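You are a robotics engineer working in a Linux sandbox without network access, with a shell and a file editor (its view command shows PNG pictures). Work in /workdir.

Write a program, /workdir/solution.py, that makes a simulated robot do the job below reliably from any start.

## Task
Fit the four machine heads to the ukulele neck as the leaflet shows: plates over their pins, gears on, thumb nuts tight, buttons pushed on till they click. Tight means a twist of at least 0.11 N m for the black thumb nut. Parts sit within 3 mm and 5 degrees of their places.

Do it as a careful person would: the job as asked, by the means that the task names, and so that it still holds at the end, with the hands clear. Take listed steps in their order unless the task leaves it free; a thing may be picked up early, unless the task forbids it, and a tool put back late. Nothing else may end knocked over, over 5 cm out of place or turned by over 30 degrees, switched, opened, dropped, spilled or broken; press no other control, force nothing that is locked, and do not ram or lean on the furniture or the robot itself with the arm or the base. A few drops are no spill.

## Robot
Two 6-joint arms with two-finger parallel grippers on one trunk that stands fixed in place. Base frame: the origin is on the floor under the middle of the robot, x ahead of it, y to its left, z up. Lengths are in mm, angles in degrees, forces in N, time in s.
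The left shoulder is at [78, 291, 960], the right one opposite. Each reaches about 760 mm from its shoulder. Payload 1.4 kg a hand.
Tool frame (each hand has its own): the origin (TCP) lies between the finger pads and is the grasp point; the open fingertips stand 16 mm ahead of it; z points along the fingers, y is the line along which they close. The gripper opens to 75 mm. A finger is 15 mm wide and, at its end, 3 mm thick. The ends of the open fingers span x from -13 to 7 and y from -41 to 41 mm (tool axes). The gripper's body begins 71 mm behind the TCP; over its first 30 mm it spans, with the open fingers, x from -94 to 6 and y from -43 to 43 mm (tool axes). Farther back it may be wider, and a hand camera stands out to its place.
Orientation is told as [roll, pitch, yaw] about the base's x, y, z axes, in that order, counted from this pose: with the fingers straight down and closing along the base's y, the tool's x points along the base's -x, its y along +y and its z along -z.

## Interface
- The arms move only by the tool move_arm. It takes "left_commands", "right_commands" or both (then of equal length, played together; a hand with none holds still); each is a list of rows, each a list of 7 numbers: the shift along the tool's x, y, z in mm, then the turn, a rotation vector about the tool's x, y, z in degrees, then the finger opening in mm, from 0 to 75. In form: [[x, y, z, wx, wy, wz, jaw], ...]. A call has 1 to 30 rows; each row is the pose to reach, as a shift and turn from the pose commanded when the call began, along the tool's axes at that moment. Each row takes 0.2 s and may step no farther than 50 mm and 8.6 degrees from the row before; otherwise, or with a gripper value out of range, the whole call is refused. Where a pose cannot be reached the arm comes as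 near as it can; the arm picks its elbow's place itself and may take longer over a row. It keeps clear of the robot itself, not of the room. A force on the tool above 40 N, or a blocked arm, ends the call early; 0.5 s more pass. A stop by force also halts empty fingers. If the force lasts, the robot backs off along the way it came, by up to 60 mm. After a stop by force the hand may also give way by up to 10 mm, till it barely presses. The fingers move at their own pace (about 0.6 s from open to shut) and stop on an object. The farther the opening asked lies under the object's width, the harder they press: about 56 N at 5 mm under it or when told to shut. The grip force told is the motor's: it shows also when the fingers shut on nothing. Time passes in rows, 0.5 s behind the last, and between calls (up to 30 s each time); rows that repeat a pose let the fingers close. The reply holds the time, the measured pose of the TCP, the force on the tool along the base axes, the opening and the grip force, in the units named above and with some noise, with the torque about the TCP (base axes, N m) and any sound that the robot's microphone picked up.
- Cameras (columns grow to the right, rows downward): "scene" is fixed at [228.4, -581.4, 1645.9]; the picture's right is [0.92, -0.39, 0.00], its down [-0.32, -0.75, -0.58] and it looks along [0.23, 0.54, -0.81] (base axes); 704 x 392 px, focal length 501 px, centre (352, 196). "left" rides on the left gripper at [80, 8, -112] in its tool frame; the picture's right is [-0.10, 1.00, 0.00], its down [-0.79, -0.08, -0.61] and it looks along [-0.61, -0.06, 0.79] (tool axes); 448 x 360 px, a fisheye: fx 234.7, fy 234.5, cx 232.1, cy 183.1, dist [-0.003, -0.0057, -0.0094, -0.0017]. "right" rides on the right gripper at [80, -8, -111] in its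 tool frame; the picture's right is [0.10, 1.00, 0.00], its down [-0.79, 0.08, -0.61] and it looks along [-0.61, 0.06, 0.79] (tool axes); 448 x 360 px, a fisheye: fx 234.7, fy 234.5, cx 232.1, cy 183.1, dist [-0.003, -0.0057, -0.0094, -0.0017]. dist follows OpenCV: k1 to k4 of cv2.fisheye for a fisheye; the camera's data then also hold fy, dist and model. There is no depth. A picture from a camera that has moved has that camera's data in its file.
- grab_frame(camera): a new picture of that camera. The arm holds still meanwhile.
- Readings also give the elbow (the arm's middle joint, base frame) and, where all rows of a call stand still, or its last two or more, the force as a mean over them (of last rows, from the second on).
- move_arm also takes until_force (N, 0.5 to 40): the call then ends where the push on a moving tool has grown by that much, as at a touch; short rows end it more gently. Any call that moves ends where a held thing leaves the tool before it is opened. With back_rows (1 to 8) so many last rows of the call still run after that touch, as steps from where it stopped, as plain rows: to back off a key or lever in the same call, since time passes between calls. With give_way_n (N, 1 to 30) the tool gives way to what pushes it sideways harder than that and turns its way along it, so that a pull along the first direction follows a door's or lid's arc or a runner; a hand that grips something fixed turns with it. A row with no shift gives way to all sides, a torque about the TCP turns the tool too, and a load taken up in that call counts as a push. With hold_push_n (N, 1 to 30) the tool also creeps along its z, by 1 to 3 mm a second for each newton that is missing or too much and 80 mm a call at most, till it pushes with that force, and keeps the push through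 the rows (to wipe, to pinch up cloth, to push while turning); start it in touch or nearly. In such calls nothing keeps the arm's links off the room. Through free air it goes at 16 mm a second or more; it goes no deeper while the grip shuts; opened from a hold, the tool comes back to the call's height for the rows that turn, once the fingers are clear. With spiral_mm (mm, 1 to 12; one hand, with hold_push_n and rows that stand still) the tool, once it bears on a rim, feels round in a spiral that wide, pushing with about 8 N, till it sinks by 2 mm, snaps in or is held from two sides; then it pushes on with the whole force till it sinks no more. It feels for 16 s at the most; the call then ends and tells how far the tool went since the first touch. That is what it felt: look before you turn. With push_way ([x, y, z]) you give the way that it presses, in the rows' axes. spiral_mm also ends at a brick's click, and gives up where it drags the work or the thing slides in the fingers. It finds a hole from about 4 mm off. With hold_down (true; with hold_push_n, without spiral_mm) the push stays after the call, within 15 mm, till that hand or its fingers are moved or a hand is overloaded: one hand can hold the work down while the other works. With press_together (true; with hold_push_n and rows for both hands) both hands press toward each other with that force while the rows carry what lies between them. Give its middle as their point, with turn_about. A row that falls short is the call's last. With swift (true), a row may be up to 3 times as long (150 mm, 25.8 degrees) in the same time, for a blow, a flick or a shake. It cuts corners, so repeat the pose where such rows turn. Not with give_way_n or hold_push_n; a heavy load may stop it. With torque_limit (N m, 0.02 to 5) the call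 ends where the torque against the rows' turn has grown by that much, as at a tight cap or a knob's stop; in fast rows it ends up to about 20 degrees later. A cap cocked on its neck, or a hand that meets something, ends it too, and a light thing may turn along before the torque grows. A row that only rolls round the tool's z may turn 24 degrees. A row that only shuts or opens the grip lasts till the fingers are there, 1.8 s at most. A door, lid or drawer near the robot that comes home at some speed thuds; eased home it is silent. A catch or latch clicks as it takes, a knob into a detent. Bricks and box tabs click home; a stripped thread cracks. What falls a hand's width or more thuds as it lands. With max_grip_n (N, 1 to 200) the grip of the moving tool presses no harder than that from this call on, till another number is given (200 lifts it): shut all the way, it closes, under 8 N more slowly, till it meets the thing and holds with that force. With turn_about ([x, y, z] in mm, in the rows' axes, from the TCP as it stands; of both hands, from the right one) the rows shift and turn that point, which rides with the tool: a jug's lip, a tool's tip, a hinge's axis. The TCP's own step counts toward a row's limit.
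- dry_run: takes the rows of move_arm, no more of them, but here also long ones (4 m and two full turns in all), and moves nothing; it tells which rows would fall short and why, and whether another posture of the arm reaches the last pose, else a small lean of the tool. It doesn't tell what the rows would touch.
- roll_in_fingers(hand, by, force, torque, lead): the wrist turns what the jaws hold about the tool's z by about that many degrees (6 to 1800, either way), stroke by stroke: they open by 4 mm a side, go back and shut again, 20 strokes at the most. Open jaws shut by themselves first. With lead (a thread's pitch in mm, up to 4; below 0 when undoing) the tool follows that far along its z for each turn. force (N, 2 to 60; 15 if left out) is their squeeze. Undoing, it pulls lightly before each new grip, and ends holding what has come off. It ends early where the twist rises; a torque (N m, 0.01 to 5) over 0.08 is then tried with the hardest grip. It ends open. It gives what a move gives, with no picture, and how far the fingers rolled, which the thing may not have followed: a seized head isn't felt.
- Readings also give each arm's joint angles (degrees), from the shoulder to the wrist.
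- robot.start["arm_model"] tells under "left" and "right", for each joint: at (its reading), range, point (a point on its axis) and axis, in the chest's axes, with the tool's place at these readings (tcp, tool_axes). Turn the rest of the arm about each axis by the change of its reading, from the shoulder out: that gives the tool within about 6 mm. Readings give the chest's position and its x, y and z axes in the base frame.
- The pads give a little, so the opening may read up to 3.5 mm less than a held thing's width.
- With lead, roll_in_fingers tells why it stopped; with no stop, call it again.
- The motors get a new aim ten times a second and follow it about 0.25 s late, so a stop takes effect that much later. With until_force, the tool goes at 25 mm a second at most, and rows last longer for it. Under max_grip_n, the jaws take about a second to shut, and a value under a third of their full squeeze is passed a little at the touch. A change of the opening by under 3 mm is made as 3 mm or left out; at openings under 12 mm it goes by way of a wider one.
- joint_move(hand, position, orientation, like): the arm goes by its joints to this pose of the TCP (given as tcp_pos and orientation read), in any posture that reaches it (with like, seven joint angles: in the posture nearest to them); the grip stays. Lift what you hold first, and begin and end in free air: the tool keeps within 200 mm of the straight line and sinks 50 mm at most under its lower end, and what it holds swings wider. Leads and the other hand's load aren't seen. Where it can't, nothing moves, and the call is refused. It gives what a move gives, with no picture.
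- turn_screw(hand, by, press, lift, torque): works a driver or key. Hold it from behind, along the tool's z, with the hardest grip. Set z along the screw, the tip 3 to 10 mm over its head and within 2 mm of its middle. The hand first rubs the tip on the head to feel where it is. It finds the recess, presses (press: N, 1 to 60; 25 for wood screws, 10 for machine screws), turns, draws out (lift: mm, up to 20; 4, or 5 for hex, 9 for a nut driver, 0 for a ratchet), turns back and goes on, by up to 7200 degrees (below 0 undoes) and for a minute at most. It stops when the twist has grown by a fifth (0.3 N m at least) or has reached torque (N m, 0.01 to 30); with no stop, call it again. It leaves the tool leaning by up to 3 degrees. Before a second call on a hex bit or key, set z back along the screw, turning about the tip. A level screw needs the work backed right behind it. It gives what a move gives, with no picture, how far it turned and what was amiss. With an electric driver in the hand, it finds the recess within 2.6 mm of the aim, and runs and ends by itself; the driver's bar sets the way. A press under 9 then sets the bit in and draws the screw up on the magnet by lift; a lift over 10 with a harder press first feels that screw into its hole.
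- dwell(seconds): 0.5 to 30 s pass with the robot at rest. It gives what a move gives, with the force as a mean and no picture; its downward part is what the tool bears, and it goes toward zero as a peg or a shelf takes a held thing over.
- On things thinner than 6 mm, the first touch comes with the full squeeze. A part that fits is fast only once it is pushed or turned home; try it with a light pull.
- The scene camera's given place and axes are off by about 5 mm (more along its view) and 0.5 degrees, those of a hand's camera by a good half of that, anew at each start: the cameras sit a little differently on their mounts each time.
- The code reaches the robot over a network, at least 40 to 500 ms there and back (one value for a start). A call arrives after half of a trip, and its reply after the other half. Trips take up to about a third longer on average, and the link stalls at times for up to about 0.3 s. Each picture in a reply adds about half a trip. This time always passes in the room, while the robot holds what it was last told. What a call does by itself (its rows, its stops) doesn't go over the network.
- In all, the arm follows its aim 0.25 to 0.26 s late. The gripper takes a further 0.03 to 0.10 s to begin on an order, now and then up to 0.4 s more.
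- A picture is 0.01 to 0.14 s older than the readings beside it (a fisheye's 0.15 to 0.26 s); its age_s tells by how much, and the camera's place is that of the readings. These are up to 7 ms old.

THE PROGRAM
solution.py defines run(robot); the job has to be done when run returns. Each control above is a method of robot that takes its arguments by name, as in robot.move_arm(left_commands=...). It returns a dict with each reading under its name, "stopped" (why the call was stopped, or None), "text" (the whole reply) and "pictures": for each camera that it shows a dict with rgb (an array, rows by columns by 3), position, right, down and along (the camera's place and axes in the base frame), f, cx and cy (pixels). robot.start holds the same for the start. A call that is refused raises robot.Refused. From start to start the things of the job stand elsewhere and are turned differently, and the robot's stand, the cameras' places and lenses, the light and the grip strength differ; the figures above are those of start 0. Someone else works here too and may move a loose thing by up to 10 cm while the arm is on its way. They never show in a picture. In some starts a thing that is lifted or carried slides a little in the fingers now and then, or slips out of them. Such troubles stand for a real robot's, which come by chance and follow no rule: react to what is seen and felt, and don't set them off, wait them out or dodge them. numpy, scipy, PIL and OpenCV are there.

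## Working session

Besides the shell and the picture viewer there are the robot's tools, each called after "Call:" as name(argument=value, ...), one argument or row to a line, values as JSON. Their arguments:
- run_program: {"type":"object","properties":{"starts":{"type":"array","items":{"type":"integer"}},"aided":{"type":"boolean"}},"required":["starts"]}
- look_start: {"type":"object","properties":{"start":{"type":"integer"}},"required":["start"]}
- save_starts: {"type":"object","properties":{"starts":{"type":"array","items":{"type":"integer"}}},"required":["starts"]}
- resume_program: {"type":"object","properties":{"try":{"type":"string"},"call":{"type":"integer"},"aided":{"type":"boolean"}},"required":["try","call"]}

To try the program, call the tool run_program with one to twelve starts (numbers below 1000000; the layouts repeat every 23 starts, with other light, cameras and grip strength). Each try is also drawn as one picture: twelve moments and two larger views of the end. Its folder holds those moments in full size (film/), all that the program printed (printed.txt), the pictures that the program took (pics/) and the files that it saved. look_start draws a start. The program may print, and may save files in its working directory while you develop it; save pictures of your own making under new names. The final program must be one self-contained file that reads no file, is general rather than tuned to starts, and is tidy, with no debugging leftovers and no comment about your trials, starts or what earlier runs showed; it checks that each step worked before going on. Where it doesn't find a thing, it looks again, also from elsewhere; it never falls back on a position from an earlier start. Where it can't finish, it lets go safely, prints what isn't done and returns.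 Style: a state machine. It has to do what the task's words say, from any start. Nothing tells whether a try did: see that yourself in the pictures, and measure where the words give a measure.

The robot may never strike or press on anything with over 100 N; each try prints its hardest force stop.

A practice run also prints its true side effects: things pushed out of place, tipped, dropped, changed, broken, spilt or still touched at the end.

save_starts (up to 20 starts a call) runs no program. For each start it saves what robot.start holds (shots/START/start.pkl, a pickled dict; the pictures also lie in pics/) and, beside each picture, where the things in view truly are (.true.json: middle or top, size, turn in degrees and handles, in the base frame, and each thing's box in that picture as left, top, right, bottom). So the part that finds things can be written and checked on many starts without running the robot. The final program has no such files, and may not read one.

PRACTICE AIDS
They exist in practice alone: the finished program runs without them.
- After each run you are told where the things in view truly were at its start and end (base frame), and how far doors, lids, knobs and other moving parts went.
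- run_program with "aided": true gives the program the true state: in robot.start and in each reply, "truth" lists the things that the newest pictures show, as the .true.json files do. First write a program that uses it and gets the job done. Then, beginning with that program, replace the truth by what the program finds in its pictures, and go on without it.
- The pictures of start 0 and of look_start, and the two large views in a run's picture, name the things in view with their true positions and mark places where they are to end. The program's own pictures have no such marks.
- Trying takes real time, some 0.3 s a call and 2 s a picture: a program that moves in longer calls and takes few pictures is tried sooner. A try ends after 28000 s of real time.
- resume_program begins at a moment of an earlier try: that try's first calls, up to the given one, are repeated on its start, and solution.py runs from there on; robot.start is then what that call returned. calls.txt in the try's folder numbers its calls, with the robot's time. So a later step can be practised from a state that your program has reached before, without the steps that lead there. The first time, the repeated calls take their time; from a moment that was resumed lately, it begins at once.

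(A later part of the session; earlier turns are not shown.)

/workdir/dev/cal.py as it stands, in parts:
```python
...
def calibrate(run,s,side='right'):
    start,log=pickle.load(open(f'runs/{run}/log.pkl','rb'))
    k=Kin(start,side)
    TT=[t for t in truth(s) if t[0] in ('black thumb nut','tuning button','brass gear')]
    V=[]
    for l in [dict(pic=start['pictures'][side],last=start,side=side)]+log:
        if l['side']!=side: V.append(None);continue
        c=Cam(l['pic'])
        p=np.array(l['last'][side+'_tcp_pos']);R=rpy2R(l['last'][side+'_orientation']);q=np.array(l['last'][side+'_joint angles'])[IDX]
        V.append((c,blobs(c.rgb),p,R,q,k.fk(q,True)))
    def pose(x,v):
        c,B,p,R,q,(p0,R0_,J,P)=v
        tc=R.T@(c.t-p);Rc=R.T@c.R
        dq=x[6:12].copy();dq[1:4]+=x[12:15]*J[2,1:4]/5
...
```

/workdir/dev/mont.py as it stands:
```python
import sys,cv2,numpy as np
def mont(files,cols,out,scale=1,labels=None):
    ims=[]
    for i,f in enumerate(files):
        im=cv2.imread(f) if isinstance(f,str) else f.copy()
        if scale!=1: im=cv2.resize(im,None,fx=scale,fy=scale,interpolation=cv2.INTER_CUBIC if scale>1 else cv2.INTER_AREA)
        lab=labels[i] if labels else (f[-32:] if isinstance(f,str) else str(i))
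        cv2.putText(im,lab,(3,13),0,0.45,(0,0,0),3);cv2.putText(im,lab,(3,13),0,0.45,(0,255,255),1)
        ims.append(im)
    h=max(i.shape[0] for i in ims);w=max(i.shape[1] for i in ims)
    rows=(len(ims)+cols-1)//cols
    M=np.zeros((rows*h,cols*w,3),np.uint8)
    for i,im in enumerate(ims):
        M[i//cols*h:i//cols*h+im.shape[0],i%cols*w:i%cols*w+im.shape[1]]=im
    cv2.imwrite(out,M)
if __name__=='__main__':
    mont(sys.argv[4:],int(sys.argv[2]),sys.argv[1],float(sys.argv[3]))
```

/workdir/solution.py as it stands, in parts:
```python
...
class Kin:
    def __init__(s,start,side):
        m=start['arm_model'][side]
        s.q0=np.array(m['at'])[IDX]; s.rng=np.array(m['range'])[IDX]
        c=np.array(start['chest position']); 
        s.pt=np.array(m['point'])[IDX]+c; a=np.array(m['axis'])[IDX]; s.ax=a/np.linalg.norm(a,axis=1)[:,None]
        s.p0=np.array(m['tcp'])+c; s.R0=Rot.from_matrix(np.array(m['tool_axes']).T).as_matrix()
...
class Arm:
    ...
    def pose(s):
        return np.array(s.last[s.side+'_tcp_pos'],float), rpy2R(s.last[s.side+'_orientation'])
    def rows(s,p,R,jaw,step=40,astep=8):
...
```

View /workdir/out/m.png

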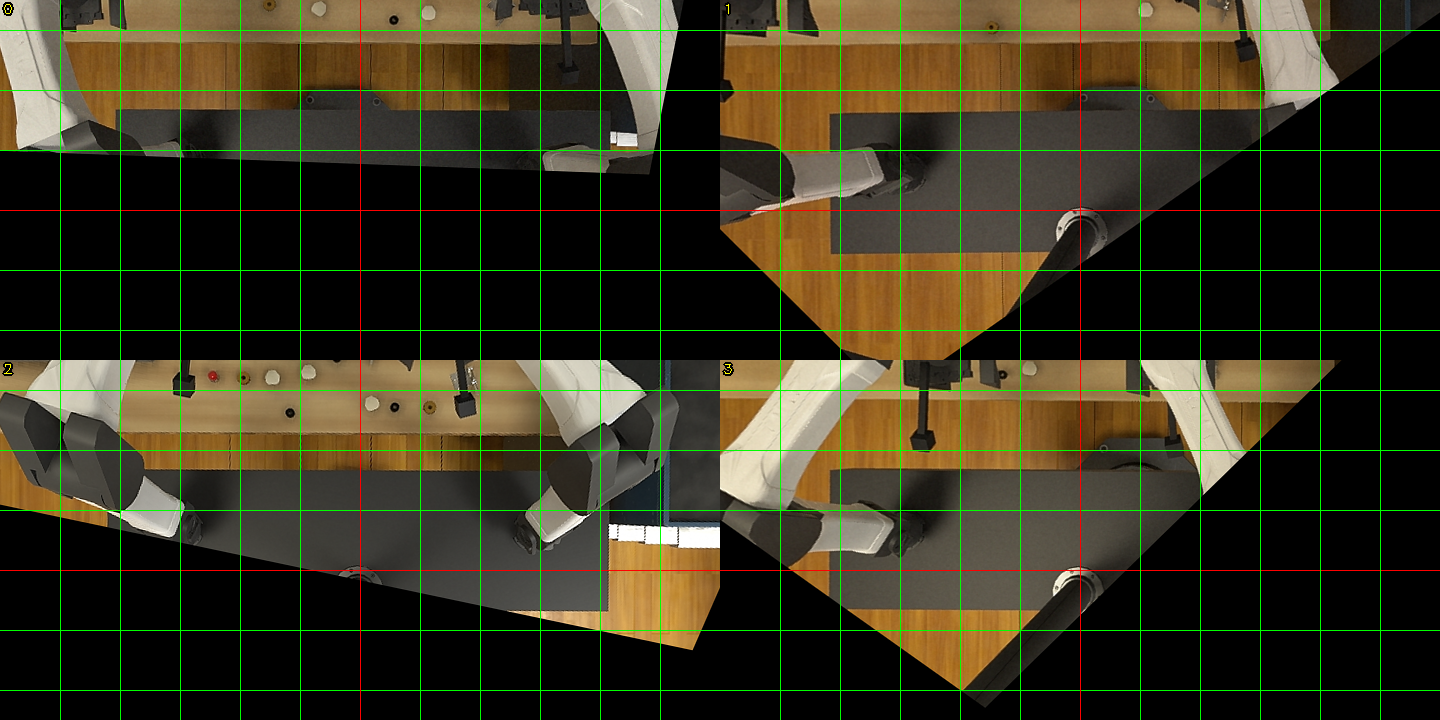

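```bash
mkdir -p /workdir/dev/src && cd /workdir
cat > dev/src/00_head.py <<'E'
"""Fit four machine heads to a ukulele neck: plates, gears, thumb nuts, buttons.

The hand cameras measure the outlines of the neck and the parts. One Kalman filter turns these
measurements into the places of the things and the errors of both arms. A state machine then takes
one part after the other through finding, picking, bringing, fitting and checking.

Lengths are in mm, angles in degrees, forces in N. Poses are 4 x 4 matrices.
"""
import itertools
from dataclasses import dataclass

import cv2
import numpy as np
from scipy.spatial import ConvexHull
from scipy.spatial.transform import Rotation

SIDES = ("left", "right")
E
cat > dev/src/10_geometry.py <<'E'


# ------------------------------------------------------------------------------------ geometry

def frame(shift=(0, 0, 0), turn=(0, 0, 0)):
    """Poses from shifts and rotation vectors."""
    shift, turn = np.broadcast_arrays(np.asarray(shift, float), np.asarray(turn, float))
    pose = np.zeros(shift.shape[:-1] + (4, 4))
    matrices = Rotation.from_rotvec(np.radians(turn).reshape(-1, 3)).as_matrix()
    pose[..., :3, :3] = matrices.reshape(shift.shape + (3,))
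    pose[..., :3, 3] = shift
    pose[..., 3, 3] = 1
    return pose


def spin(axis, angle):
    """Turns about the x, y or z axis (0, 1, 2)."""
    angle = np.radians(angle)
    pose = np.zeros(np.shape(angle) + (4, 4)) + np.eye(4)
    i, j = (axis + 1) % 3, (axis + 2) % 3
    pose[..., i, i] = pose[..., j, j] = np.cos(angle)
    pose[..., j, i], pose[..., i, j] = np.sin(angle), -np.sin(angle)
    return pose


def twisted(twist):
    return frame(twist[..., :3], twist[..., 3:])


def twist_of(pose):
    turn = Rotation.from_matrix(pose[..., :3, :3].reshape(-1, 3, 3)).as_rotvec(degrees=True)
    return np.concatenate([pose[..., :3, 3], turn.reshape(pose.shape[:-2] + (3,))], -1)


def inverse(pose):
    return np.linalg.inv(pose)


def carry(pose, points):
    """Points of a frame, told in the frame around it."""
    points = np.asarray(points, float)
    if points.ndim == 1:
        return pose[..., :3, :3] @ points + pose[..., :3, 3]
    return points @ np.swapaxes(pose[..., :3, :3], -1, -2) + pose[..., None, :3, 3]


def flat(x, y, z=0.0, yaw=0.0):
    return frame((x, y, z), (0, 0, yaw))


def yaw_of(pose):
    return np.degrees(np.arctan2(pose[..., 1, 0] - pose[..., 0, 1], pose[..., 0, 0] + pose[..., 1, 1]))


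def lean_of(pose):
    return np.degrees(np.arccos(np.clip(pose[..., 2, 2], -1, 1)))


def wrap(angle):
    return (angle + 180) % 360 - 180


def unit(vectors):
    return vectors / (np.linalg.norm(vectors, axis=-1, keepdims=True) + 1e-12)


def ramp(value, low, high):
    return np.clip((value - low) / (high - low), 0, 1)


def grid(*axes):
    return np.stack(np.meshgrid(*axes, indexing="ij"), -1).reshape(-1, len(axes)).astype(float)


def span(reach, step):
    count = int(np.ceil(reach / step))
    return np.arange(-count, count + 1) * step
E
cat > dev/src/20_shapes.py <<'E'


# -------------------------------------------------------------------------------------- shapes

class Solid:
    """A convex lump. Its material says what its outline looks like; None only hides things."""

    def __init__(self, corners, material):
        hull = ConvexHull(corners)
        self.corners, self.material, self.planes = corners, material, hull.equations
        self.middle = corners.mean(0)
        face, k = np.nonzero(hull.neighbors > np.arange(len(hull.simplices))[:, None])
        self.faces = face, hull.neighbors[face, k]
        self.starts = corners[hull.simplices[face, (k + 1) % 3]]
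        self.runs = corners[hull.simplices[face, (k + 2) % 3]] - self.starts

    def outline(self, eye, step):
        """Points on the outline as the eye sees it, and their outward normals."""
        facing = self.planes @ np.append(eye, 1) > 0
        rim = facing[self.faces[0]] != facing[self.faces[1]]
        starts, runs = self.starts[rim], self.runs[rim]
        lengths = np.linalg.norm(runs, axis=1)
        ends = np.cumsum(lengths)
        along = np.arange(step / 2, lengths.sum(), step)
        edge = np.searchsorted(ends, along)
        points = starts[edge] + runs[edge] * (1 - (ends[edge] - along) / lengths[edge])[:, None]
        normals = unit(np.cross(runs[edge], points - eye))
        return points, normals * np.sign(((points - self.middle) * normals).sum(1))[:, None]

    def entry(self, eye, points, margin=0.0):
        """Where the rays to the points enter, as a share of the way; infinite if they miss."""
        rates = (points - eye) @ self.planes[:, :3].T
        shares = (margin - self.planes @ np.append(eye, 1)) / np.where(rates == 0, 1e-9, rates)
        first = np.where(rates < 0, shares, -9).max(1)
        last = np.where(rates >= 0, shares, 9).min(1)
        return np.where((first < last) & (last > 0), first, np.inf)


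class Shape:
    """Solids, with round holes (x, y, radius, height) through the first of them."""

    def __init__(self, solids, holes=()):
        self.solids, self.holes = solids, holes
        self.corners = np.vstack([solid.corners for solid in solids])
        self.middle = (self.corners.min(0) + self.corners.max(0)) / 2
        self.radius = np.linalg.norm(self.corners - self.middle, axis=1).max()

    def outline(self, eye, step):
        pieces = [(solid, *solid.outline(eye, step)) for solid in self.solids if solid.material]
        for x, y, radius, height in self.holes:
            ring = circle(1, int(7 * radius / step) + 4)
            far = ring @ (eye[:2] - (x, y)) < 0
            pieces.append((self.solids[0], np.c_[(x, y) + radius * ring, height * ~far],
                           np.c_[-ring, np.zeros(len(ring))]))
        kept = []
        for solid, points, normals in pieces:
            clear = np.ones(len(points), bool)
            for other in self.solids:
                if other is not solid:
                    limit = np.inf if other.material in (solid.material, None) else 1
                    clear &= other.entry(eye, points + 0.6 * normals, 0.45) >= limit
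            kept.append((points[clear], normals[clear], np.full(clear.sum(), solid.material, "U8")))
        return [np.concatenate(column) for column in zip(*kept)]

    def hides(self, eye, points, margin):
        rays = unit(points - eye)
        near = np.linalg.norm(np.cross(rays, self.middle - eye), axis=1) < self.radius + margin
        hidden = np.zeros(len(points), bool)
        if near.any():
            for solid in self.solids:
                hidden[near] |= solid.entry(eye, points[near], margin) < 1
        return hidden


def circle(radius, count=24):
    angles = np.arange(count) * 2 * np.pi / count
    return radius * np.c_[np.cos(angles), np.sin(angles)]


def prism(outline, low, high):
    return np.vstack([np.c_[outline, np.full(len(outline), z)] for z in (low, high)])


def box(xs, ys, zs):
    return grid(xs, ys, zs)


def lathe(profile, x=0.0, y=0.0):
    return np.vstack([np.c_[circle(radius) + (x, y), np.full(24, z)] for radius, z in profile])


def rod(radius, x0, x1, y, z):
    return lathe([(radius, x0), (radius, x1)], y, z)[:, [2, 0, 1]]


def mirrored(half):
    return np.array(half + [(x, -y) for x, y in half], float)


# The neck's frame lies on the headstock between the posts, with y toward the head's end. A part's
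# frame lies on its underside. The seats are the plates' frames on the neck, in the leaflet's order.
NECK_HEIGHT = 48.5
SEATS = [flat(-23, 34), flat(-23, -34), flat(23, 34, 0, 180), flat(23, -34, 0, 180)]
POST_HEIGHT = 19.0
PIN_Y = 15.7
PLATE_THICKNESS = 2.0
SHAFT_Y, SHAFT_Z, SHAFT_END = -16.8, 6.4, -39.5
HEADSTOCK = mirrored([(90, 0), (80.5, 42.5), (76, 46.5), (-61.5, 43.6), (-93.5, 22.6), (-110, 21)])[:, ::-1]
BUTTON = mirrored([(13.5, 6), (2.5, 13.9), (-7.4, 13.15), (-11.1, 10.8), (-13.1, 6.8)])

NECK = Shape(
    [Solid(prism(HEADSTOCK[HEADSTOCK[:, 1] > -100], -14.5, 0), "wood"),
     Solid(box((-23, 23), (-380, -92), (-22, 2)), None)]
    + [Solid(lathe([(3, 11.3), (3, 17.5), (2.2, POST_HEIGHT)], *seat[:2, 3]), "post") for seat in SEATS])
SHAPES = {
    "plate": Shape(
        [Solid(box((-15.7, 15.7), (-22.7, 20.8), (0, PLATE_THICKNESS)), "steel"),
         Solid(box((-15.7, -12.7), (-21.6, -12), (0, 11.5)), "steel"),
         Solid(box((12.7, 15.7), (-21.6, -12), (0, 11.5)), "steel"),
         Solid(rod(4, -12.7, 12.7, SHAFT_Y, SHAFT_Z), "steel"),
         Solid(rod(2.3, SHAFT_END, -15.7, SHAFT_Y, SHAFT_Z), "steel")],
        [(0, 0, 4.8, PLATE_THICKNESS), (0, PIN_Y, 2, PLATE_THICKNESS)]),
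    "gear": Shape([Solid(lathe([(12.2, 0), (12.2, 8)]), "brass")]),
    "nut": Shape([Solid(lathe([(9.1, 0), (9.1, 10)]), "black")]),
    "button": Shape([Solid(prism(BUTTON, 1.5, 7.5), "ivory")]),
}


def finger_shape(gap):
    """Both fingers in the tool's frame, from sections of (z, back x, thickness)."""
    sections = [(16, 0.5, 3), (-10, -29, 6.5), (-35, -60, 16), (-75, -94, 24)]
    solids = []
    for way, k in itertools.product((-1, 1), range(3)):
        corners = [(x, way * (gap / 2 + y), z) for z, back, thickness in sections[k:k + 2]
                   for x, y in ((6.5, 0), (6.5, thickness), (back, 0), (back, thickness / 2))]
        solids.append(Solid(np.array(corners), "black" if k == 0 else None))
    return Shape(solids)
E
cat > dev/src/30_kinematics.py <<'E'


# ---------------------------------------------------------------------------------- kinematics

JOINTS = [0, 1, 3, 4, 5, 6]


class Linkage:
    """One arm's kinematics as its motors see it, for any number of postures at once."""

    def __init__(self, start, side):
        model = start["arm_model"][side]
        at = np.array(model["at"])[JOINTS]
        points = np.array(model["point"])[JOINTS] + start["chest position"]
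        tcp = np.array(model["tcp"]) + start["chest position"]
        self.limits = np.array(model["range"])[JOINTS]
        self.foot = np.array([*points[0, :2], points[1, 2]])
        shoulder, elbow, wrist, bend = carry(inverse(flat(*self.foot, at[0])), points[1:5])
        self.offset = shoulder[0]
        self.upper, self.fore = np.linalg.norm(elbow - shoulder), np.linalg.norm(wrist - elbow)
        self.crook = np.degrees(np.arctan2(*(wrist - elbow)[::2])) - at[1] - at[2]
        self.drop = carry(spin(1, -at[1:4].sum()), bend - wrist)[2]
        self.tool = np.zeros(3)
        self.tool = carry(inverse(self.links(at)[-1]), tcp)

    def links(self, q):
        """The frames at the elbow, the wrist and the TCP."""
        q = np.moveaxis(np.asarray(q, float), -1, 0)
        elbow = frame(self.foot) @ spin(2, q[0]) @ flat(self.offset, 0) @ spin(1, q[1]) @ flat(0, 0, self.upper)
        wrist = elbow @ spin(1, q[2] + self.crook) @ flat(0, 0, self.fore) @ spin(1, q[3] - self.crook)
        return elbow, wrist, wrist @ flat(0, 0, self.drop) @ spin(0, q[4] - 90) @ spin(2, q[5]) @ frame(self.tool)

    def pose(self, q):
        return self.links(q)[-1]

    def joints(self, pose):
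        """The posture for a pose; out of reach, the elbow's angle falls below its straight value."""
        centre = carry(pose, -self.tool) - self.foot
        swing = np.degrees(np.arctan2(centre[..., 1], centre[..., 0]))
        local = spin(2, -swing) @ pose
        pitch = np.arctan2(local[..., 0, 2], local[..., 2, 2]) % (2 * np.pi)
        bend = -np.degrees(np.arcsin(np.clip(local[..., 1, 2], -1, 1)))
        roll = np.degrees(np.arctan2(local[..., 1, 0], local[..., 1, 1]))
        out = np.hypot(centre[..., 0], centre[..., 1]) - self.offset - self.drop * np.sin(pitch)
        up = centre[..., 2] - self.drop * np.cos(pitch)
        cosine = (out ** 2 + up ** 2 - self.upper ** 2 - self.fore ** 2) / (2 * self.upper * self.fore)
        knee = np.arccos(np.clip(cosine, -1, 1))
        lift = np.arctan2(out, up) - np.arctan2(self.fore * np.sin(knee), self.upper + self.fore * np.cos(knee))
        lift, knee = np.degrees(lift), np.degrees(knee) - self.crook - 100 * np.maximum(cosine - 1, 0)
        return np.stack([swing, lift, knee, np.degrees(pitch) - lift - knee, bend + 90, roll], -1)

    def spare(self, q):
        """How many degrees lie between a posture and the nearest end of a joint's use."""
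        low = self.limits[:, 0].astype(float)
        low[2] = 12 - self.crook
        return np.minimum(q - low, self.limits[:, 1] - q).min(-1)

    def jacobian(self, q, point=(0, 0, 0)):
        """Motion of a point of the tool (mm) and turn (degrees) in base axes, per degree of each joint."""
        poses = self.pose(q + np.vstack([np.zeros(6), 0.01 * np.eye(6)])) @ frame(point)
        moves = twist_of(inverse(poses[0]) @ poses[1:]) / 0.01
        return np.vstack([poses[0, :3, :3] @ moves[:, :3].T, poses[0, :3, :3] @ moves[:, 3:].T])

    def leverage(self, q):
        """How far the hand's weight hangs out from each joint, in units of 300 mm."""
        elbow, wrist, tool = self.links(q)
        weight = carry(tool, (-self.tool[0], 0, -110))
        out = np.stack([np.cos(np.radians(q[..., 0])), np.sin(np.radians(q[..., 0])), 0 * q[..., 0]], -1)
        levers = [((weight - origin) * out).sum(-1) for origin in (self.foot, elbow[..., :3, 3], wrist[..., :3, 3])]
        sideways = -100 * np.sin(np.radians(q[..., 4] - 90))
        return np.stack([0 * sideways, *levers, sideways, 0 * sideways], -1) / 300
E
cat > dev/src/40_estimate.py <<'E'


# ---------------------------------------------------------------------------------- estimation

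class Filter:
    """A Kalman filter over named blocks. A pose is any function of a batch of states."""

    def __init__(self):
        self.mean, self.cov, self.blocks = np.zeros(0), np.zeros((0, 0)), {}

    def reset(self, name, sigma):
        """Give a block, new or old, the mean zero and its own doubt."""
        if name not in self.blocks:
            self.blocks[name] = slice(len(self.mean), len(self.mean) + len(sigma))
            self.mean, self.cov = np.pad(self.mean, (0, len(sigma))), np.pad(self.cov, (0, len(sigma)))
        self.fade(name, np.zeros(len(sigma)), sigma)

    def fade(self, name, keep, sigma):
        block = self.blocks[name]
        self.mean[block] *= keep
        self.cov[block] *= keep[:, None]
        self.cov[:, block] *= keep
        self.loosen(name, np.sqrt(1 - keep ** 2) * sigma)

    def loosen(self, name, sigma):
        block = self.blocks[name]
        self.cov[block, block] += np.diag(np.square(sigma))

    def tie(self, name, slope):
        """Replace a block by a linear function of the state's error."""
        block = self.blocks[name]
        change = np.eye(len(self.mean))
        change[block] = slope
        self.cov = change @ self.cov @ change.T
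        self.mean[block] = 0

    def linearise(self, function, state=None):
        """A pose and the slope of its own twist over the state."""
        state = self.mean if state is None else state
        poses = function(state + np.vstack([0 * state, 1e-3 * np.eye(len(state))]))
        return poses[0], twist_of(inverse(poses[0]) @ poses[1:]).T / 1e-3

    def update(self, function, seen, information, pull):
        """Take in a cost of t'(information)t + 2 pull't on the twist t from the seen pose."""
        state = self.mean
        for _ in range(3):
            pose, slope = self.linearise(function, state)
            off = twist_of(inverse(seen) @ pose) + slope @ (self.mean - state)
            cross = self.cov @ slope.T
            gain = cross @ inverse(np.eye(6) + information @ slope @ cross)
            state = self.mean - gain @ (information @ off + pull)
        cov = self.cov - gain @ information @ cross.T
        self.mean, self.cov = state, (cov + cov.T) / 2


class Thing:
    """Something whose pose is estimated in the frame of its parent: the bench, the neck or a hand."""

    def __init__(self, belief, kind, shape, parent, local, sigma):
        self.belief, self.kind, self.shape = belief, kind, shape
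        self.put(parent, local, sigma)

    def put(self, parent, local, sigma):
        self.parent, self.local = parent, local
        self.belief.reset(self, sigma)

    def hand_over(self, parent):
        local, slope = self.belief.linearise(lambda x: inverse(parent.poses(x)) @ self.poses(x))
        self.parent, self.local = parent, local
        self.belief.tie(self, slope)

    def poses(self, x):
        own = self.local @ twisted(x[..., self.belief.blocks[self]])
        return own if self.parent is None else self.parent.poses(x) @ own

    @property
    def pose(self):
        return self.poses(self.belief.mean)

    def seen_from(self, other):
        return inverse(other.pose) @ self.pose

    def doubt(self, other):
        """Standard deviations of its twist relative to another thing."""
        slope = self.belief.linearise(lambda x: inverse(other.poses(x)) @ self.poses(x))[1]
        return np.sqrt(np.diag(slope @ self.belief.cov @ slope.T))


class ArmModel:
    """Where a hand and its camera truly are, given the motors' readings."""

    DOUBTS = {
        "zero": [1.5, 2, 2, 2.5, 2.5, 2.5],
        "gain": [0.3, 0.3, 0.3, 0.3, 0.3, 0.3],
        "sag": [0, 0.6, 0.6, 1, 1, 0],
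        "foot": [3, 3, 3, 0.3, 0.3, 0.3],
        "wrist": [3, 3, 3, 1, 1, 1],
        "camera": [2.5, 2.5, 2.5, 0.4, 0.4, 0.4],
        "drift": [0.08, 0.1, 0.1, 0.15, 0.15, 0.15],
        "play": [0.08, 0.03, 0.03, 0.06, 0.08, 0.12],
    }
    MIDDLE = np.array([0, 45, 80, 45, 90, 0])

    def __init__(self, belief, start, side):
        self.belief, self.side = belief, side
        self.linkage = Linkage(start, side)
        self.read = read_pose(start, side)
        self.q = self.linkage.joints(self.read)
        self.mount = inverse(self.read) @ camera_pose(start["pictures"][side])
        for name, sigma in self.DOUBTS.items():
            belief.reset((side, name), np.array(sigma))

    def note(self, reply):
        """Take new readings; the errors that no formula holds fade as the joints move."""
        self.read = read_pose(reply, self.side)
        q = self.linkage.joints(self.read)
        moved = np.abs(q - self.q)
        self.q = q
        self.belief.fade((self.side, "drift"), np.full(6, np.exp(-moved.max() / 40)), self.DOUBTS["drift"])
        self.belief.fade((self.side, "play"), np.exp(-(moved / 0.25) ** 2), self.DOUBTS["play"])

    def block(self, x, name):
        return x[..., self.belief.blocks[self.side, name]]

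    def true_poses(self, x, q):
        error = (self.block(x, "zero") + self.block(x, "drift") + self.block(x, "play")
                 + self.block(x, "gain") * (q - self.MIDDLE) / 60 + self.block(x, "sag") * self.linkage.leverage(q))
        foot = frame(self.linkage.foot)
        return (foot @ twisted(self.block(x, "foot")) @ inverse(foot)
                @ self.linkage.pose(q + error) @ twisted(self.block(x, "wrist")))

    def poses(self, x):
        return self.true_poses(x, self.q)

    def camera_poses(self, x):
        return self.poses(x) @ self.mount @ twisted(self.block(x, "camera"))

    @property
    def pose(self):
        return self.poses(self.belief.mean)

    @property
    def camera(self):
        return self.camera_poses(self.belief.mean)

    def pose_at(self, q):
        return self.true_poses(self.belief.mean, q)

    def joints_for(self, pose):
        """The readings at which the hand truly has this pose."""
        q = self.linkage.joints(pose @ inverse(self.pose) @ self.read)
        for _ in range(4):
            q = self.linkage.joints(pose @ inverse(self.pose_at(q)) @ self.linkage.pose(q))
        return q


def read_pose(reply, side):
    pose = np.eye(4)
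    pose[:3, :3] = Rotation.from_euler("xyz", reply[side + "_orientation"], degrees=True).as_matrix()
    pose[:3, 3] = reply[side + "_tcp_pos"]
    return pose @ spin(1, 180)


def camera_pose(data):
    pose = np.eye(4)
    pose[:3, :3] = Rotation.from_matrix(np.array([data["right"], data["down"], data["along"]]).T).as_matrix()
    pose[:3, 3] = data["position"]
    return pose
E
cat > dev/src/50_vision.py <<'E'


# -------------------------------------------------------------------------------------- vision

def colour_features(rgb):
    """Redness, yellowness and brightness, as logarithms."""
    logs = np.log(rgb + 4)
    return np.stack([logs[..., 0] - logs[..., 1], logs[..., 1] - logs[..., 2], logs[..., 1]], -1)


def likeness(material, colour):
    """How much a colour, told relative to the bench's, looks like a material: 0 to 1."""
    red, yellow, bright = colour[..., 0], colour[..., 1], colour[..., 2]
    if material == "bench":
        return (ramp(red, -0.1, -0.05) * ramp(red, 0.15, 0.08) * ramp(yellow, -0.15, -0.07)
                * ramp(yellow, 0.28, 0.16) * ramp(bright, -1.35, -0.95))
    if material == "wood":
        return ramp(red, 0.1, 0.26) * ramp(yellow, 0.45, 0.3) * ramp(bright, -2.1, -1.6)
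    if material == "brass":
        return ramp(yellow, 0.15, 0.38) * ramp(bright, -1.7, -1.2) * ramp(red, 0.36, 0.26)
    if material == "black":
        return ramp(bright, -0.75, -1.25) * ramp(red, 0.3, 0.2)
    pale = ramp(yellow, -0.05, -0.15) * ramp(red, 0.1, 0.0)
    return pale * ramp(bright, -0.8, -0.4) if material == "ivory" else pale


def boundary(material, inner, outer):
    """How much a pair of colours looks like the edge of a material: 0 to 1."""
    def gained(name):
        return likeness(name, inner) - likeness(name, outer)

    if material == "post":
        return ramp(outer[..., 0] - inner[..., 0], 0.05, 0.2) * likeness("wood", outer)
    if material == "steel":
        return np.maximum.reduce([gained("steel"), -gained("bench"), -gained("wood"), 0 * inner[..., 0]])
    return np.maximum(gained(material), 0)


def sample(image, pixels):
    shape = pixels.shape[:-1]
    pixels = pixels.reshape(-1, 2).astype(np.float32)
    rows = np.pad(pixels, ((0, 256 - len(pixels) % 256), (0, 0))).reshape(-1, 256, 2)
    values = cv2.remap(image, rows, None, cv2.INTER_LINEAR, borderMode=cv2.BORDER_REPLICATE)
    return values.reshape(-1, *image.shape[2:])[:len(pixels)].reshape(shape + image.shape[2:])


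class Picture:
    """One picture of a hand's fisheye camera."""

    def __init__(self, data, bench_colour):
        self.focus = np.array([data["f"], data["fy"]])
        self.centre = np.array([data["cx"], data["cy"]])
        self.bend = np.array([*data["dist"][::-1], 1])
        rgb = np.asarray(data["rgb"], np.float32)
        self.size = np.array(rgb.shape[1::-1])
        self.light = 255 * (rgb / 255) ** 2.2
        colour = colour_features(cv2.GaussianBlur(rgb, (0, 0), 0.7))
        self.bench_colour = self.commonest(colour[:240:2, ::2].reshape(-1, 3), bench_colour)
        self.colour = (colour - self.bench_colour).astype(np.float32)

    @staticmethod
    def commonest(colours, guess):
        for width in (0.1, 0.07, 0.05, 0.04):
            near = (np.abs(colours - guess) < (width, 1.4 * width, 0.8)).all(1)
            if near.sum() < 1200:
                break
            guess = np.median(colours[near], axis=0)
        return guess

    def project(self, points):
        radius = np.hypot(points[..., 0], points[..., 1]) + 1e-9
        angle = np.minimum(np.arctan2(radius, points[..., 2]), 1.35)
        return self.centre + self.focus * points[..., :2] * (angle * np.polyval(self.bend, angle ** 2) / radius)[..., None]

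    def rays(self, pixels):
        offsets = (pixels - self.centre) / self.focus
        radius = angle = np.linalg.norm(offsets, axis=-1, keepdims=True) + 1e-9
        for _ in range(6):
            angle = radius / np.polyval(self.bend, angle ** 2)
        return np.concatenate([offsets * np.sin(angle) / radius, np.cos(angle)], -1)

    def shows(self, pixels):
        """Inside the lens's circle and above the gripper's body."""
        return ((pixels > 4).all(-1) & (pixels[..., 0] < self.size[0] - 5) & (pixels[..., 1] < self.centre[1] + 55)
                & (np.linalg.norm(pixels - self.centre, axis=-1) < 0.94 * self.focus[0]))

    def edges(self, pixels, normals, materials, reach):
        """Along each normal, the distance to the best edge of that material, and its weight."""
        steps = span(reach + 3, 0.5)
        lines = pixels[:, None] + normals[:, None] * steps[:, None]
        across = (normals[:, ::-1] * (1, -1))[:, None]
        light = sum(sample(self.light, lines + k * across) for k in (-1, 0, 1)) / 3
        slope = np.linalg.norm(light[:, 7:-3] - light[:, 3:-7], axis=2)
        rgb = 255 * (light / 255) ** (1 / 2.2)
        contrast = np.linalg.norm(rgb[:, 7:-3] - rgb[:, 3:-7], axis=2)
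        colour = colour_features(rgb) - self.bench_colour
        fits = np.zeros_like(slope)
        for material in set(materials):
            rows = materials == material
            fits[rows] = boundary(material, colour[rows, :-10], colour[rows, 10:])
        steps = steps[5:-5]
        peaks = (slope[:, 1:-1] >= slope[:, :-2]) & (slope[:, 1:-1] > slope[:, 2:])
        merit = peaks * (np.sqrt(contrast) * fits * np.exp(-0.5 * (steps / reach) ** 2))[:, 1:-1]
        rows, best = np.arange(len(pixels)), merit.argmax(1) + 1
        before, top, after = (slope[rows, best + k] for k in (-1, 0, 1))
        distances = steps[best] + np.clip(0.25 * (before - after) / np.minimum(before - 2 * top + after, -1e-6), -0.5, 0.5)
        return distances, (merit.max(1) > 0) * fits[rows, best] * ramp(contrast[rows, best], 0, 20)


@dataclass
class Sighting:
    """A shape's pose in the camera's frame, what the edges say about it and how many of them agree."""
    pose: np.ndarray
    information: np.ndarray
    pull: np.ndarray
    support: float
    count: int


class Tracker:
    """Fits a shape's outline to a picture. Screens are the (shape, pose) pairs that may hide it."""

    FLOOR = np.diag(np.square([0.12, 0.12, 0.12, 0.12, 0.12, 0.12]))
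    BLOOM = 0.25

    def __init__(self, picture, shape, screens):
        self.picture, self.shape = picture, shape
        self.screens = [(screen, inverse(pose)) for screen, pose in screens]

    def outline(self, pose):
        """The visible outline: points, normals and materials."""
        eye = inverse(pose)[:3, 3]
        step = max(np.linalg.norm(eye) / self.picture.focus[0] * 2.5, self.shape.radius / 90)
        points, normals, materials = self.shape.outline(eye, step)
        beside = carry(pose, points + normals * step / 2)
        shown = self.picture.shows(self.picture.project(beside))
        for screen, into in self.screens:
            shown &= ~screen.hides(into[:3, 3], carry(into, beside), 1.0)
        return points[shown], normals[shown], materials[shown]

    def pixels(self, pose, points, normals):
        pixels = self.picture.project(carry(pose, points))
        return pixels, unit(self.picture.project(carry(pose, points + 0.1 * normals)) - pixels)

    def scores(self, pose, twists, width=2.5):
        """How well the outline at a pose, moved by each twist, lies between the right colours."""
        points, normals, materials = self.outline(pose)
        if len(points) < 8:
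            return np.zeros(len(twists))
        pixels, outward = self.pixels(pose @ twisted(twists), points, normals)
        inner, outer = (sample(self.picture.colour, pixels + way * width * outward) for way in (-1, 1))
        total = sum(boundary(material, inner[:, materials == material], outer[:, materials == material]).sum(1)
                    for material in set(materials))
        return total / len(points)

    def fit(self, pose, expected, cov, reaches=(5, 3, 2, 1.5)):
        """Starting from a pose, balance the edges against the expected pose and its covariance."""
        sighting = Sighting(pose, np.zeros((6, 6)), np.zeros(6), 0.0, 0)
        nudges = twisted(0.01 * np.eye(6))
        for reach in reaches:
            points, normals, materials = self.outline(pose)
            if len(points) < 8:
                return Sighting(pose, np.zeros((6, 6)), np.zeros(6), 0.0, len(points))
            pixels, outward = self.pixels(pose, points, normals)
            distances, weights = self.picture.edges(pixels, outward, materials, reach)
            slopes = ((self.picture.project(carry(pose @ nudges, points)) - pixels) * outward).sum(-1).T / 0.01
            slopes = np.c_[slopes, np.ones(len(points))]
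            off, step = twist_of(inverse(expected) @ pose), np.zeros(7)
            for _ in range(4):
                misses = slopes @ step - distances
                trust = weights / (1 + (misses / (0.35 * reach)) ** 2) / 0.6 ** 2
                normal = slopes.T @ (slopes * trust[:, None])
                normal[6, 6] += 1 / self.BLOOM ** 2
                pull = -slopes.T @ (trust * distances)
                share = normal[:6, 6] / normal[6, 6]
                information = normal[:6, :6] - np.outer(share, normal[6, :6])
                reduced = pull[:6] - share * pull[6]
                step[:6] = np.linalg.solve(np.eye(6) + cov @ information, -off - cov @ reduced)
                step[6] = -(pull[6] + normal[6, :6] @ step[:6]) / normal[6, 6]
            pose = pose @ twisted(step[:6])
            soften = inverse(np.eye(6) + information @ self.FLOOR)
            support = np.mean((weights > 0.3) & (np.abs(slopes @ step - distances) < 1.2))
            sighting = Sighting(pose, soften @ information, soften @ (reduced + information @ step[:6]), support, len(points))
        return sighting
E
cat > dev/build.py <<'E'
import sys,glob,re
def source(extra=(),dev=True,upto='99'):
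    s=''.join(open(f).read() for f in sorted(glob.glob('/workdir/dev/src/*.py')) if f.split('/')[-1][:2]<=upto)
    if not dev: return ''.join(l for l in s.splitlines(True) if not l.rstrip().endswith('# dev'))
    return s+''.join('\n\n'+open(f).read() for f in extra)
if __name__=='__main__':
    a=sys.argv[1:]
    open('/workdir/solution.py','w').write(source(dev=False) if a==['final'] else source(a+['/workdir/dev/hook.py']))
E
cat > dev/lib.py <<'E'
import sys,json,pickle,time
sys.path.insert(0,'/workdir/dev')
from build import source
from mont import mont
exec(compile(source(),'solution.py','exec'))
np.set_printoptions(suppress=True,precision=2,linewidth=190)
def note(*a,**k): pass
def trace(*a,**k): pass
def overlay(rgb,uv,size=380,cols=None,half=None):
    m=(uv.min(0)+uv.max(0))/2;h=half or np.clip(np.ptp(uv,axis=0).max()/2+8,20,230);z=size/2/h
    M=np.array([[-z,0,size/2+z*m[0]],[0,-z,size/2+z*m[1]]]);im=cv2.warpAffine(np.ascontiguousarray(rgb[...,::-1]),M,(size,size),flags=cv2.INTER_CUBIC)
    for i,p in enumerate(uv@M[:,:2].T+M[:,2]): cv2.circle(im,tuple((p*16).astype(int)),18,(0,255,0) if cols is None else cols[i],-1,cv2.LINE_AA,4)
    return im
def show(tr,pose,size=380,half=None):
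    P,N,M=tr.outline(pose)
    rgb=(255*(tr.picture.light/255)**(1/2.2)).round().astype(np.uint8)
    if len(P)<2: return cv2.resize(rgb[::-1,::-1,::-1],(size,size))
    uv,n=tr.pixels(pose,P,N);d,w=tr.picture.edges(uv,n,M,1.5)
    return overlay(rgb,uv,size,[(0,255,0) if a>.3 and abs(b)<1.2 else (255,0,255) for a,b in zip(w,d)],half)
E
cat > dev/t1.py <<'E'
from lib import *
B=np.array([.2,.43,4.8]);ims=[];R=[]
for s in range(23):
    st=pickle.load(open(f'shots/{s}/start.pkl','rb'))
    for side in SIDES:
        f=Filter();m=ArmModel(f,st,side)
        if s<2: print(m.q,np.array(st[side+'_joint angles'])[JOINTS],m.linkage.tool,m.linkage.drop,m.linkage.upper,m.linkage.fore,m.linkage.crook,abs(m.linkage.pose(m.q)-m.read).max())
        p=Picture(st['pictures'][side],B);tr=Tracker(p,finger_shape(st[side+'_finger_gap']),[])
        T=inverse(m.mount);C=np.diag(np.square([2.5,2.5,2.5,.3,.3,.3]))
        g=tr.fit(T,T,C,(9,6,4,2.5,1.5));R.append([*twist_of(inverse(T)@g.pose),g.support,g.count])
        if s in(0,5,16,3):ims.append(show(tr,g.pose,470))
R=np.array(R);print(R[0::2].mean(0),R[1::2].mean(0),R.std(0),np.sort(R[:,6]))
mont(ims,4,'out/m.png')
E
python3 dev/t1.py
```

```text
[26.35  7.57 91.05 81.47 90.4  26.45] [26.   7.2 90.6 81.9 89.7 26. ] [  35.55 -265.17  180.66] 73.93138703654624 263.96594477318456 252.24872645862857 -17.492202091827508 1.1368683772161603e-13
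[42.2  13.1  89.06 77.76 90.21 42.  ] [42.2 13.1 89.  77.8 90.2 42. ] [ 44.01  -0.07 166.27] 73.96895593123082 263.9676874164716 252.27740683620485 -13.768165130245038 1.1368683772161603e-13
[-22.42   6.33  98.41  75.49  89.45 -22.62] [-22.    5.6  98.2  76.   90.5 -21.8] [ 39.65 224.12 164.09] 73.91932372858457 264.04107634987406 252.23120346222038 -13.748443654352727 2.2737367544323206e-13
[11.23  6.66 96.69 77.44 89.84 11.23] [11.3  6.6 96.8 77.4 89.8 11.2] [ 43.96   0.01 166.23] 74.08917731543006 263.9675169410054 252.19147487573807 -13.776228610908461 1.1368683772161603e-13
[ -0.42  -1.52   1.17  -0.02  -0.13   0.05   0.58 101.  ] [ -0.46  -0.67   0.36   0.05  -0.09  -0.02   0.41 100.91] [2.71 2.2  1.98 0.07 0.06 0.06 0.21 2.69] [0.1  0.14 0.16 0.2  0.21 0.21 0.21 0.22 0.22 0.22 0.25 0.28 0.31 0.36 0.41 0.41 0.44 0.45 0.45 0.47 0.49 0.51 0.53 0.53 0.54 0.54 0.55 0.57 0.58 0.58 0.61 0.64 0.64 0.66 0.68 0.68 0.69
 0.69 0.7  0.71 0.75 0.75 0.79 0.86 0.87 0.87]
```

View /workdir/out/m.png

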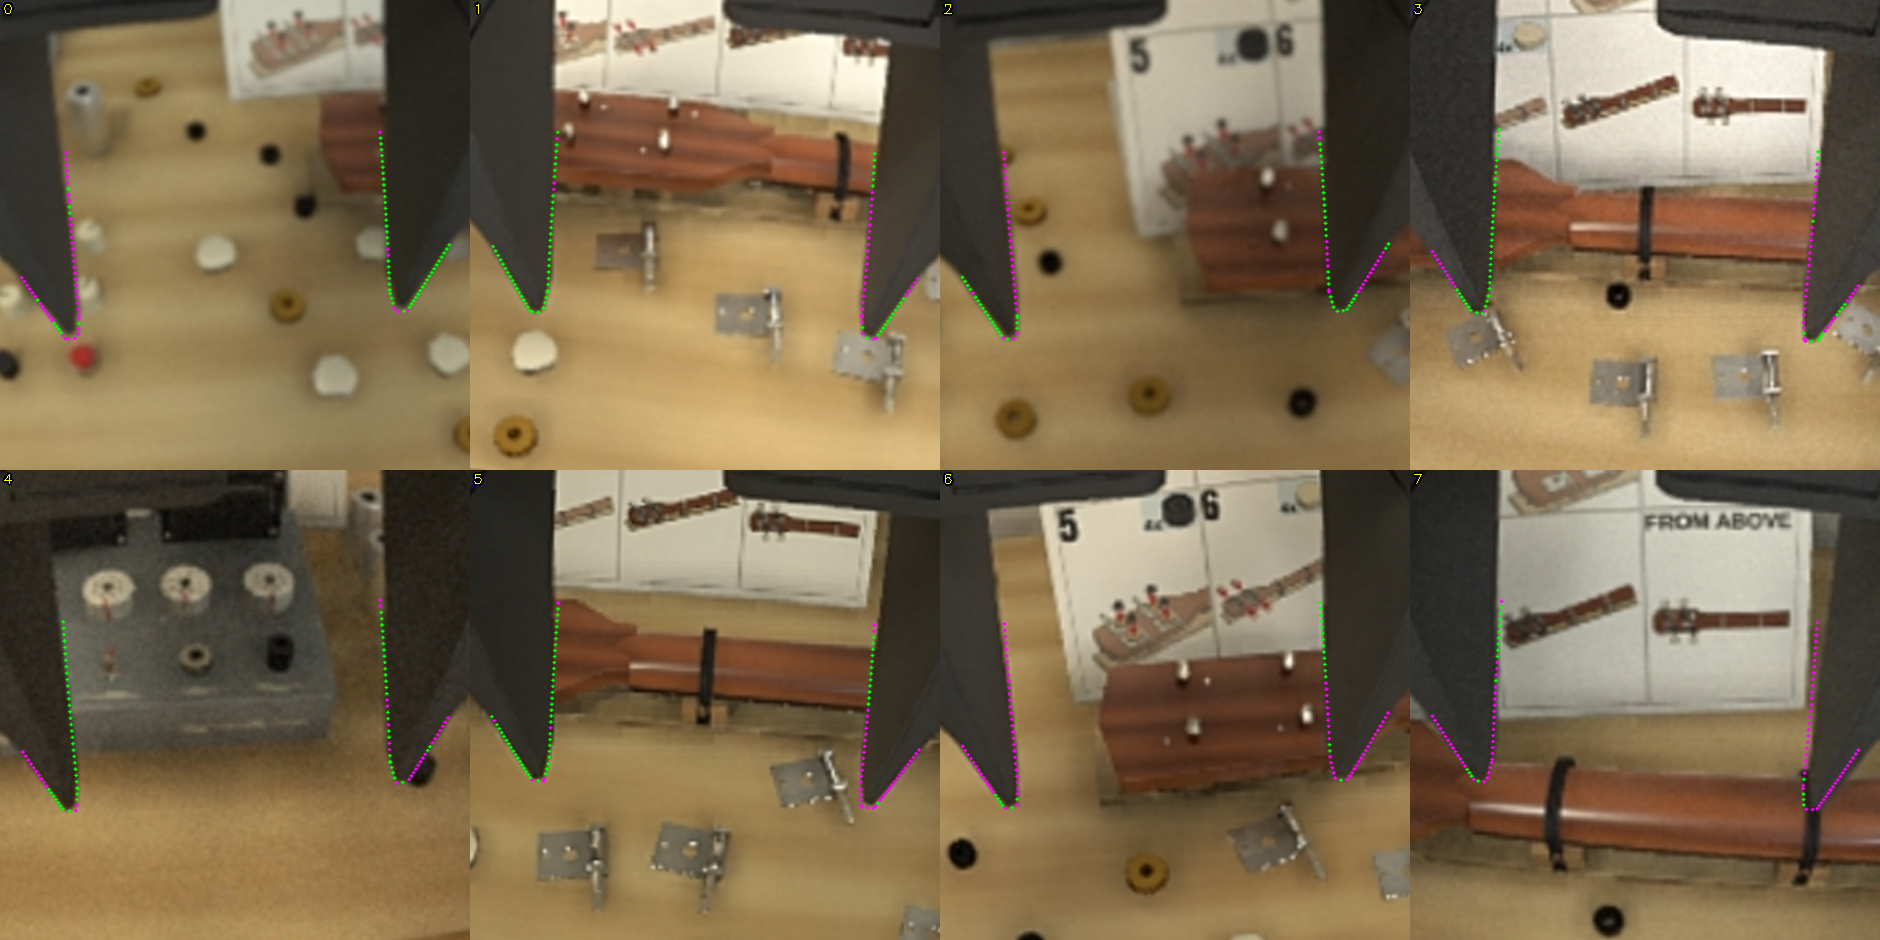

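```bash
cd /workdir && python3 - <<'E'
import pickle
for s in (0,1,2):
  st=pickle.load(open(f'shots/{s}/start.pkl','rb'))
  for side in ('left','right'):
    m=st['arm_model'][side];print(side,m['at'],m['point'],m['axis'][1],m['tcp'],st[side+'_joint angles'],st['chest position'])
E
```

```text
left [26.04, 7.17, 0.0, 90.57, 81.95, 89.68, 25.95] [[60.0, 300.0, -40.9], [78.0, 291.2, 0.0], [78.0, 291.2, 0.0], [107.6, 276.7, 261.9], [333.0, 166.6, 288.4], [368.8, 149.1, 214.6], [333.4, 166.2, 179.1]] [0.439, 0.8985, 0.0] [289.7, 165.3, 48.0] [26.0, 7.2, 0.0, 90.6, 81.9, 89.7, 26.0] [0.0, 0.0, 960.2]
right [42.22, 13.11, 0.0, 89.0, 77.79, 90.19, 42.02] [[60.0, -300.0, -40.9], [74.8, -286.5, 0.0], [74.8, -286.5, 0.0], [119.1, -246.3, 257.1], [305.9, -76.9, 264.4], [335.2, -50.3, 190.5], [306.1, -76.9, 155.1]] [-0.672, 0.7406, 0.0] [262.6, -77.2, 24.0] [42.2, 13.1, 0.0, 89.0, 77.8, 90.2, 42.0] [0.0, 0.0, 960.2]
left [-21.98, 5.57, 0.0, 98.21, 75.98, 90.52, -21.77] [[60.0, 300.0, -40.9], [78.6, 307.5, 0.0], [78.6, 307.5, 0.0], [102.3, 317.1, 262.8], [336.2, 411.5, 262.7], [373.1, 426.4, 188.9], [336.5, 411.9, 153.4]] [-0.3743, 0.9273, 0.0] [292.6, 413.1, 22.4] [-22.0, 5.6, 0.0, 98.2, 76.0, 90.5, -21.8] [-0.0, 0.0, 959.9]
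right [11.3, 6.62, 0.0, 96.77, 77.36, 89.84, 11.24] [[60.0, -300.0, -40.9], [79.6, -296.1, 0.0], [79.6, -296.1, 0.0], [109.5, -290.1, 262.2], [356.8, -240.7, 263.9], [394.6, -233.2, 189.3], [355.4, -240.9, 154.6]] [-0.1959, 0.9806, 0.0] [309.6, -240.9, 24.2] [11.3, 6.6, 0.0, 96.8, 77.4, 89.8, 11.2] [-0.0, 0.0, 959.9]
left [45.77, 20.51, 0.0, 79.47, 80.84, 90.28, 45.47] [[60.0, 300.0, -40.9], [73.9, 285.7, 0.0], [73.9, 285.7, 0.0], [138.5, 219.4, 247.3], [314.0, 39.0, 263.9], [340.8, 11.5, 189.3], [313.1, 40.3, 154.6]] [0.7166, 0.6975, 0.0] [268.2, 42.3, 23.9] [45.8, 20.5, 0.0, 79.5, 80.8, 90.3, 45.5] [0.0, 0.1, 959.8]
right [8.01, 2.31, 0.0, 101.17, 75.98, 89.68, 8.01] [[60.0, -300.0, -40.9], [79.8, -297.2, 0.0], [79.8, -297.2, 0.0], [90.3, -295.7, 263.8], [340.1, -260.6, 265.0], [379.9, -255.0, 191.4], [341.1, -260.2, 155.7]] [-0.1394, 0.9902, 0.0] [298.2, -259.3, 24.4] [8.0, 2.3, 0.0, 101.2, 76.0, 89.7, 8.0] [0.0, 0.1, 959.8]
```

```bash
cd /workdir && python3 - <<'E'
import re
p='dev/src/30_kinematics.py';s=open(p).read()
a=s.index('        model = start["arm_model"]');b=s.index('    def links')
s=s[:a]+'''        model = start["arm_model"][side]
        at, axes = np.array(model["at"])[JOINTS], np.array(model["axis"])[JOINTS]
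        base, shoulder, elbow, wrist, bend, _ = np.array(model["point"])[JOINTS]
        centre = bend + axes[4] * ((wrist - bend) @ axes[4])
        self.limits = np.array(model["range"], float)[JOINTS]
        self.limits[0] = np.sort(self.limits[0] * np.sign(axes[0, 2]))
        self.foot = np.array([*base[:2], shoulder[2] + start["chest position"][2]])
        self.offset = np.linalg.norm((shoulder - base)[:2])
        self.upper, self.fore = np.linalg.norm(elbow - shoulder), np.linalg.norm(wrist - elbow)
        self.crook = np.degrees(np.arccos((wrist - elbow)[2] / self.fore)) - at[1] - at[2]
        self.drop = np.linalg.norm(centre - wrist)
        self.tool = np.array(model["tool_axes"]) @ (model["tcp"] - centre)

'''+s[b:]
s=s.replace('low = self.limits[:, 0].astype(float)','low = self.limits[:, 0].copy()')
open(p,'w').write(s)
p='dev/src/50_vision.py';s=open(p).read()
s=s.replace('''    if material == "steel":
        return np.maximum.reduce''','''    if material == "finger":
        darker = ramp(outer[..., 2] - inner[..., 2], 0.15, 0.5)
        return ramp(inner[..., 2], -0.3, -0.6) * np.maximum(darker, -gained("wood"))
    if material == "steel":
        return np.maximum.reduce''')
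open(p,'w').write(s)
p='dev/src/20_shapes.py';s=open(p).read()
s=s.replace('"black" if k == 0','"finger" if k == 0')
open(p,'w').write(s)
E
cat > dev/t2.py <<'E'
from lib import *
B=np.array([.2,.43,4.8]);V=[]
for s in list(range(23))+[37,41]:
    st=pickle.load(open(f'shots/{s}/start.pkl','rb'))
    for side in SIDES:
        f=Filter();m=ArmModel(f,st,side)
        if s<1: print(m.q,np.array(st[side+'_joint angles'])[JOINTS],m.linkage.tool,m.linkage.drop,m.linkage.crook,abs(m.linkage.pose(m.q)-m.read).max())
        p=Picture(st['pictures'][side],B);tr=Tracker(p,finger_shape(75),[])
        T=inverse(m.mount);C=np.diag(np.square([2.5,2.5,2.5,.3,.3,.3]))
        g=tr.fit(T,T,C,(9,6,4,2.5,1.5));V.append((side,tr,T,g))
R=np.array([[*twist_of(inverse(T)@g.pose),g.support] for _,_,T,g in V]);print(R[0::2].mean(0),R[1::2].mean(0),R.std(0))
# mean residual along the outline, in mm
import collections
D=collections.defaultdict(list)
for side,tr,T,g in V:
    P,N,M=tr.outline(g.pose);uv,n=tr.pixels(g.pose,P,N);d,w=tr.picture.edges(uv,n,M,3)
    for p_,n_,d_,w_ in zip(P,N,d,w):
        if w_>.4: D[('in' if abs(p_[1])<37.6 else 'out',int(np.sign(p_[1])),side[0],int(np.floor(p_[2]/4)*4))].append(d_*.6)
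for a in('in','out'):
  for sg in(-1,1):
    for sd in 'lr': print(a,sg,sd,[(k[3],round(float(np.median(v)),2)) for k,v in sorted(D.items()) if k[:3]==(a,sg,sd)])
E
python3 dev/t2.py
```

```text
[-26.08   7.23  90.55  81.95  90.32 -25.98] [26.   7.2 90.6 81.9 89.7 26. ] [ 44.07   0.05 166.28] 74.01804423116216 -13.770337647200648 5.684341886080802e-14
[42.2  13.09 89.07 77.76 90.21 42.  ] [42.2 13.1 89.  77.8 90.2 42. ] [ 43.97  -0.04 166.28] 73.9711104109317 -13.76816506055394 5.684341886080802e-14
[ 0.02 -1.2   0.3   0.06 -0.32  0.    0.89] [ 0.02 -0.59 -0.21  0.04 -0.3  -0.03  0.86] [2.19 2.02 2.39 0.1  0.05 0.1  0.1 ]
in -1 l [(-12, -0.6), (-8, -0.28), (-4, 0.11), (0, 0.43), (4, 0.67), (8, 0.84), (12, 0.72), (16, 0.13)]
in -1 r [(-12, -0.58), (-8, -0.28), (-4, 0.05), (0, 0.34), (4, 0.49), (8, 0.58), (12, 0.51), (16, 0.08)]
in 1 l [(-12, -0.59), (-8, -0.26), (-4, 0.07), (0, 0.36), (4, 0.51), (8, 0.61), (12, 0.57), (16, 0.09)]
in 1 r [(-12, -0.6), (-8, -0.28), (-4, 0.12), (0, 0.49), (4, 0.64), (8, 0.79), (12, 0.65), (16, 0.07)]
out -1 l [(-12, 0.56), (-8, 0.49), (-4, 0.36), (0, 0.29), (4, 0.18), (8, 0.07), (12, 0.01), (16, 0.03)]
out -1 r [(-12, 0.59), (-8, 0.5), (-4, 0.36), (0, 0.24), (4, 0.16), (8, 0.04), (12, -0.08), (16, -0.05)]
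out 1 l [(-12, 0.65), (-8, 0.56), (-4, 0.44), (0, 0.31), (4, 0.16), (8, 0.04), (12, -0.07), (16, -0.02)]
out 1 r [(-12, 0.65), (-8, 0.54), (-4, 0.43), (0, 0.31), (4, 0.21), (8, 0.13), (12, 0.02), (16, 0.04)]
```

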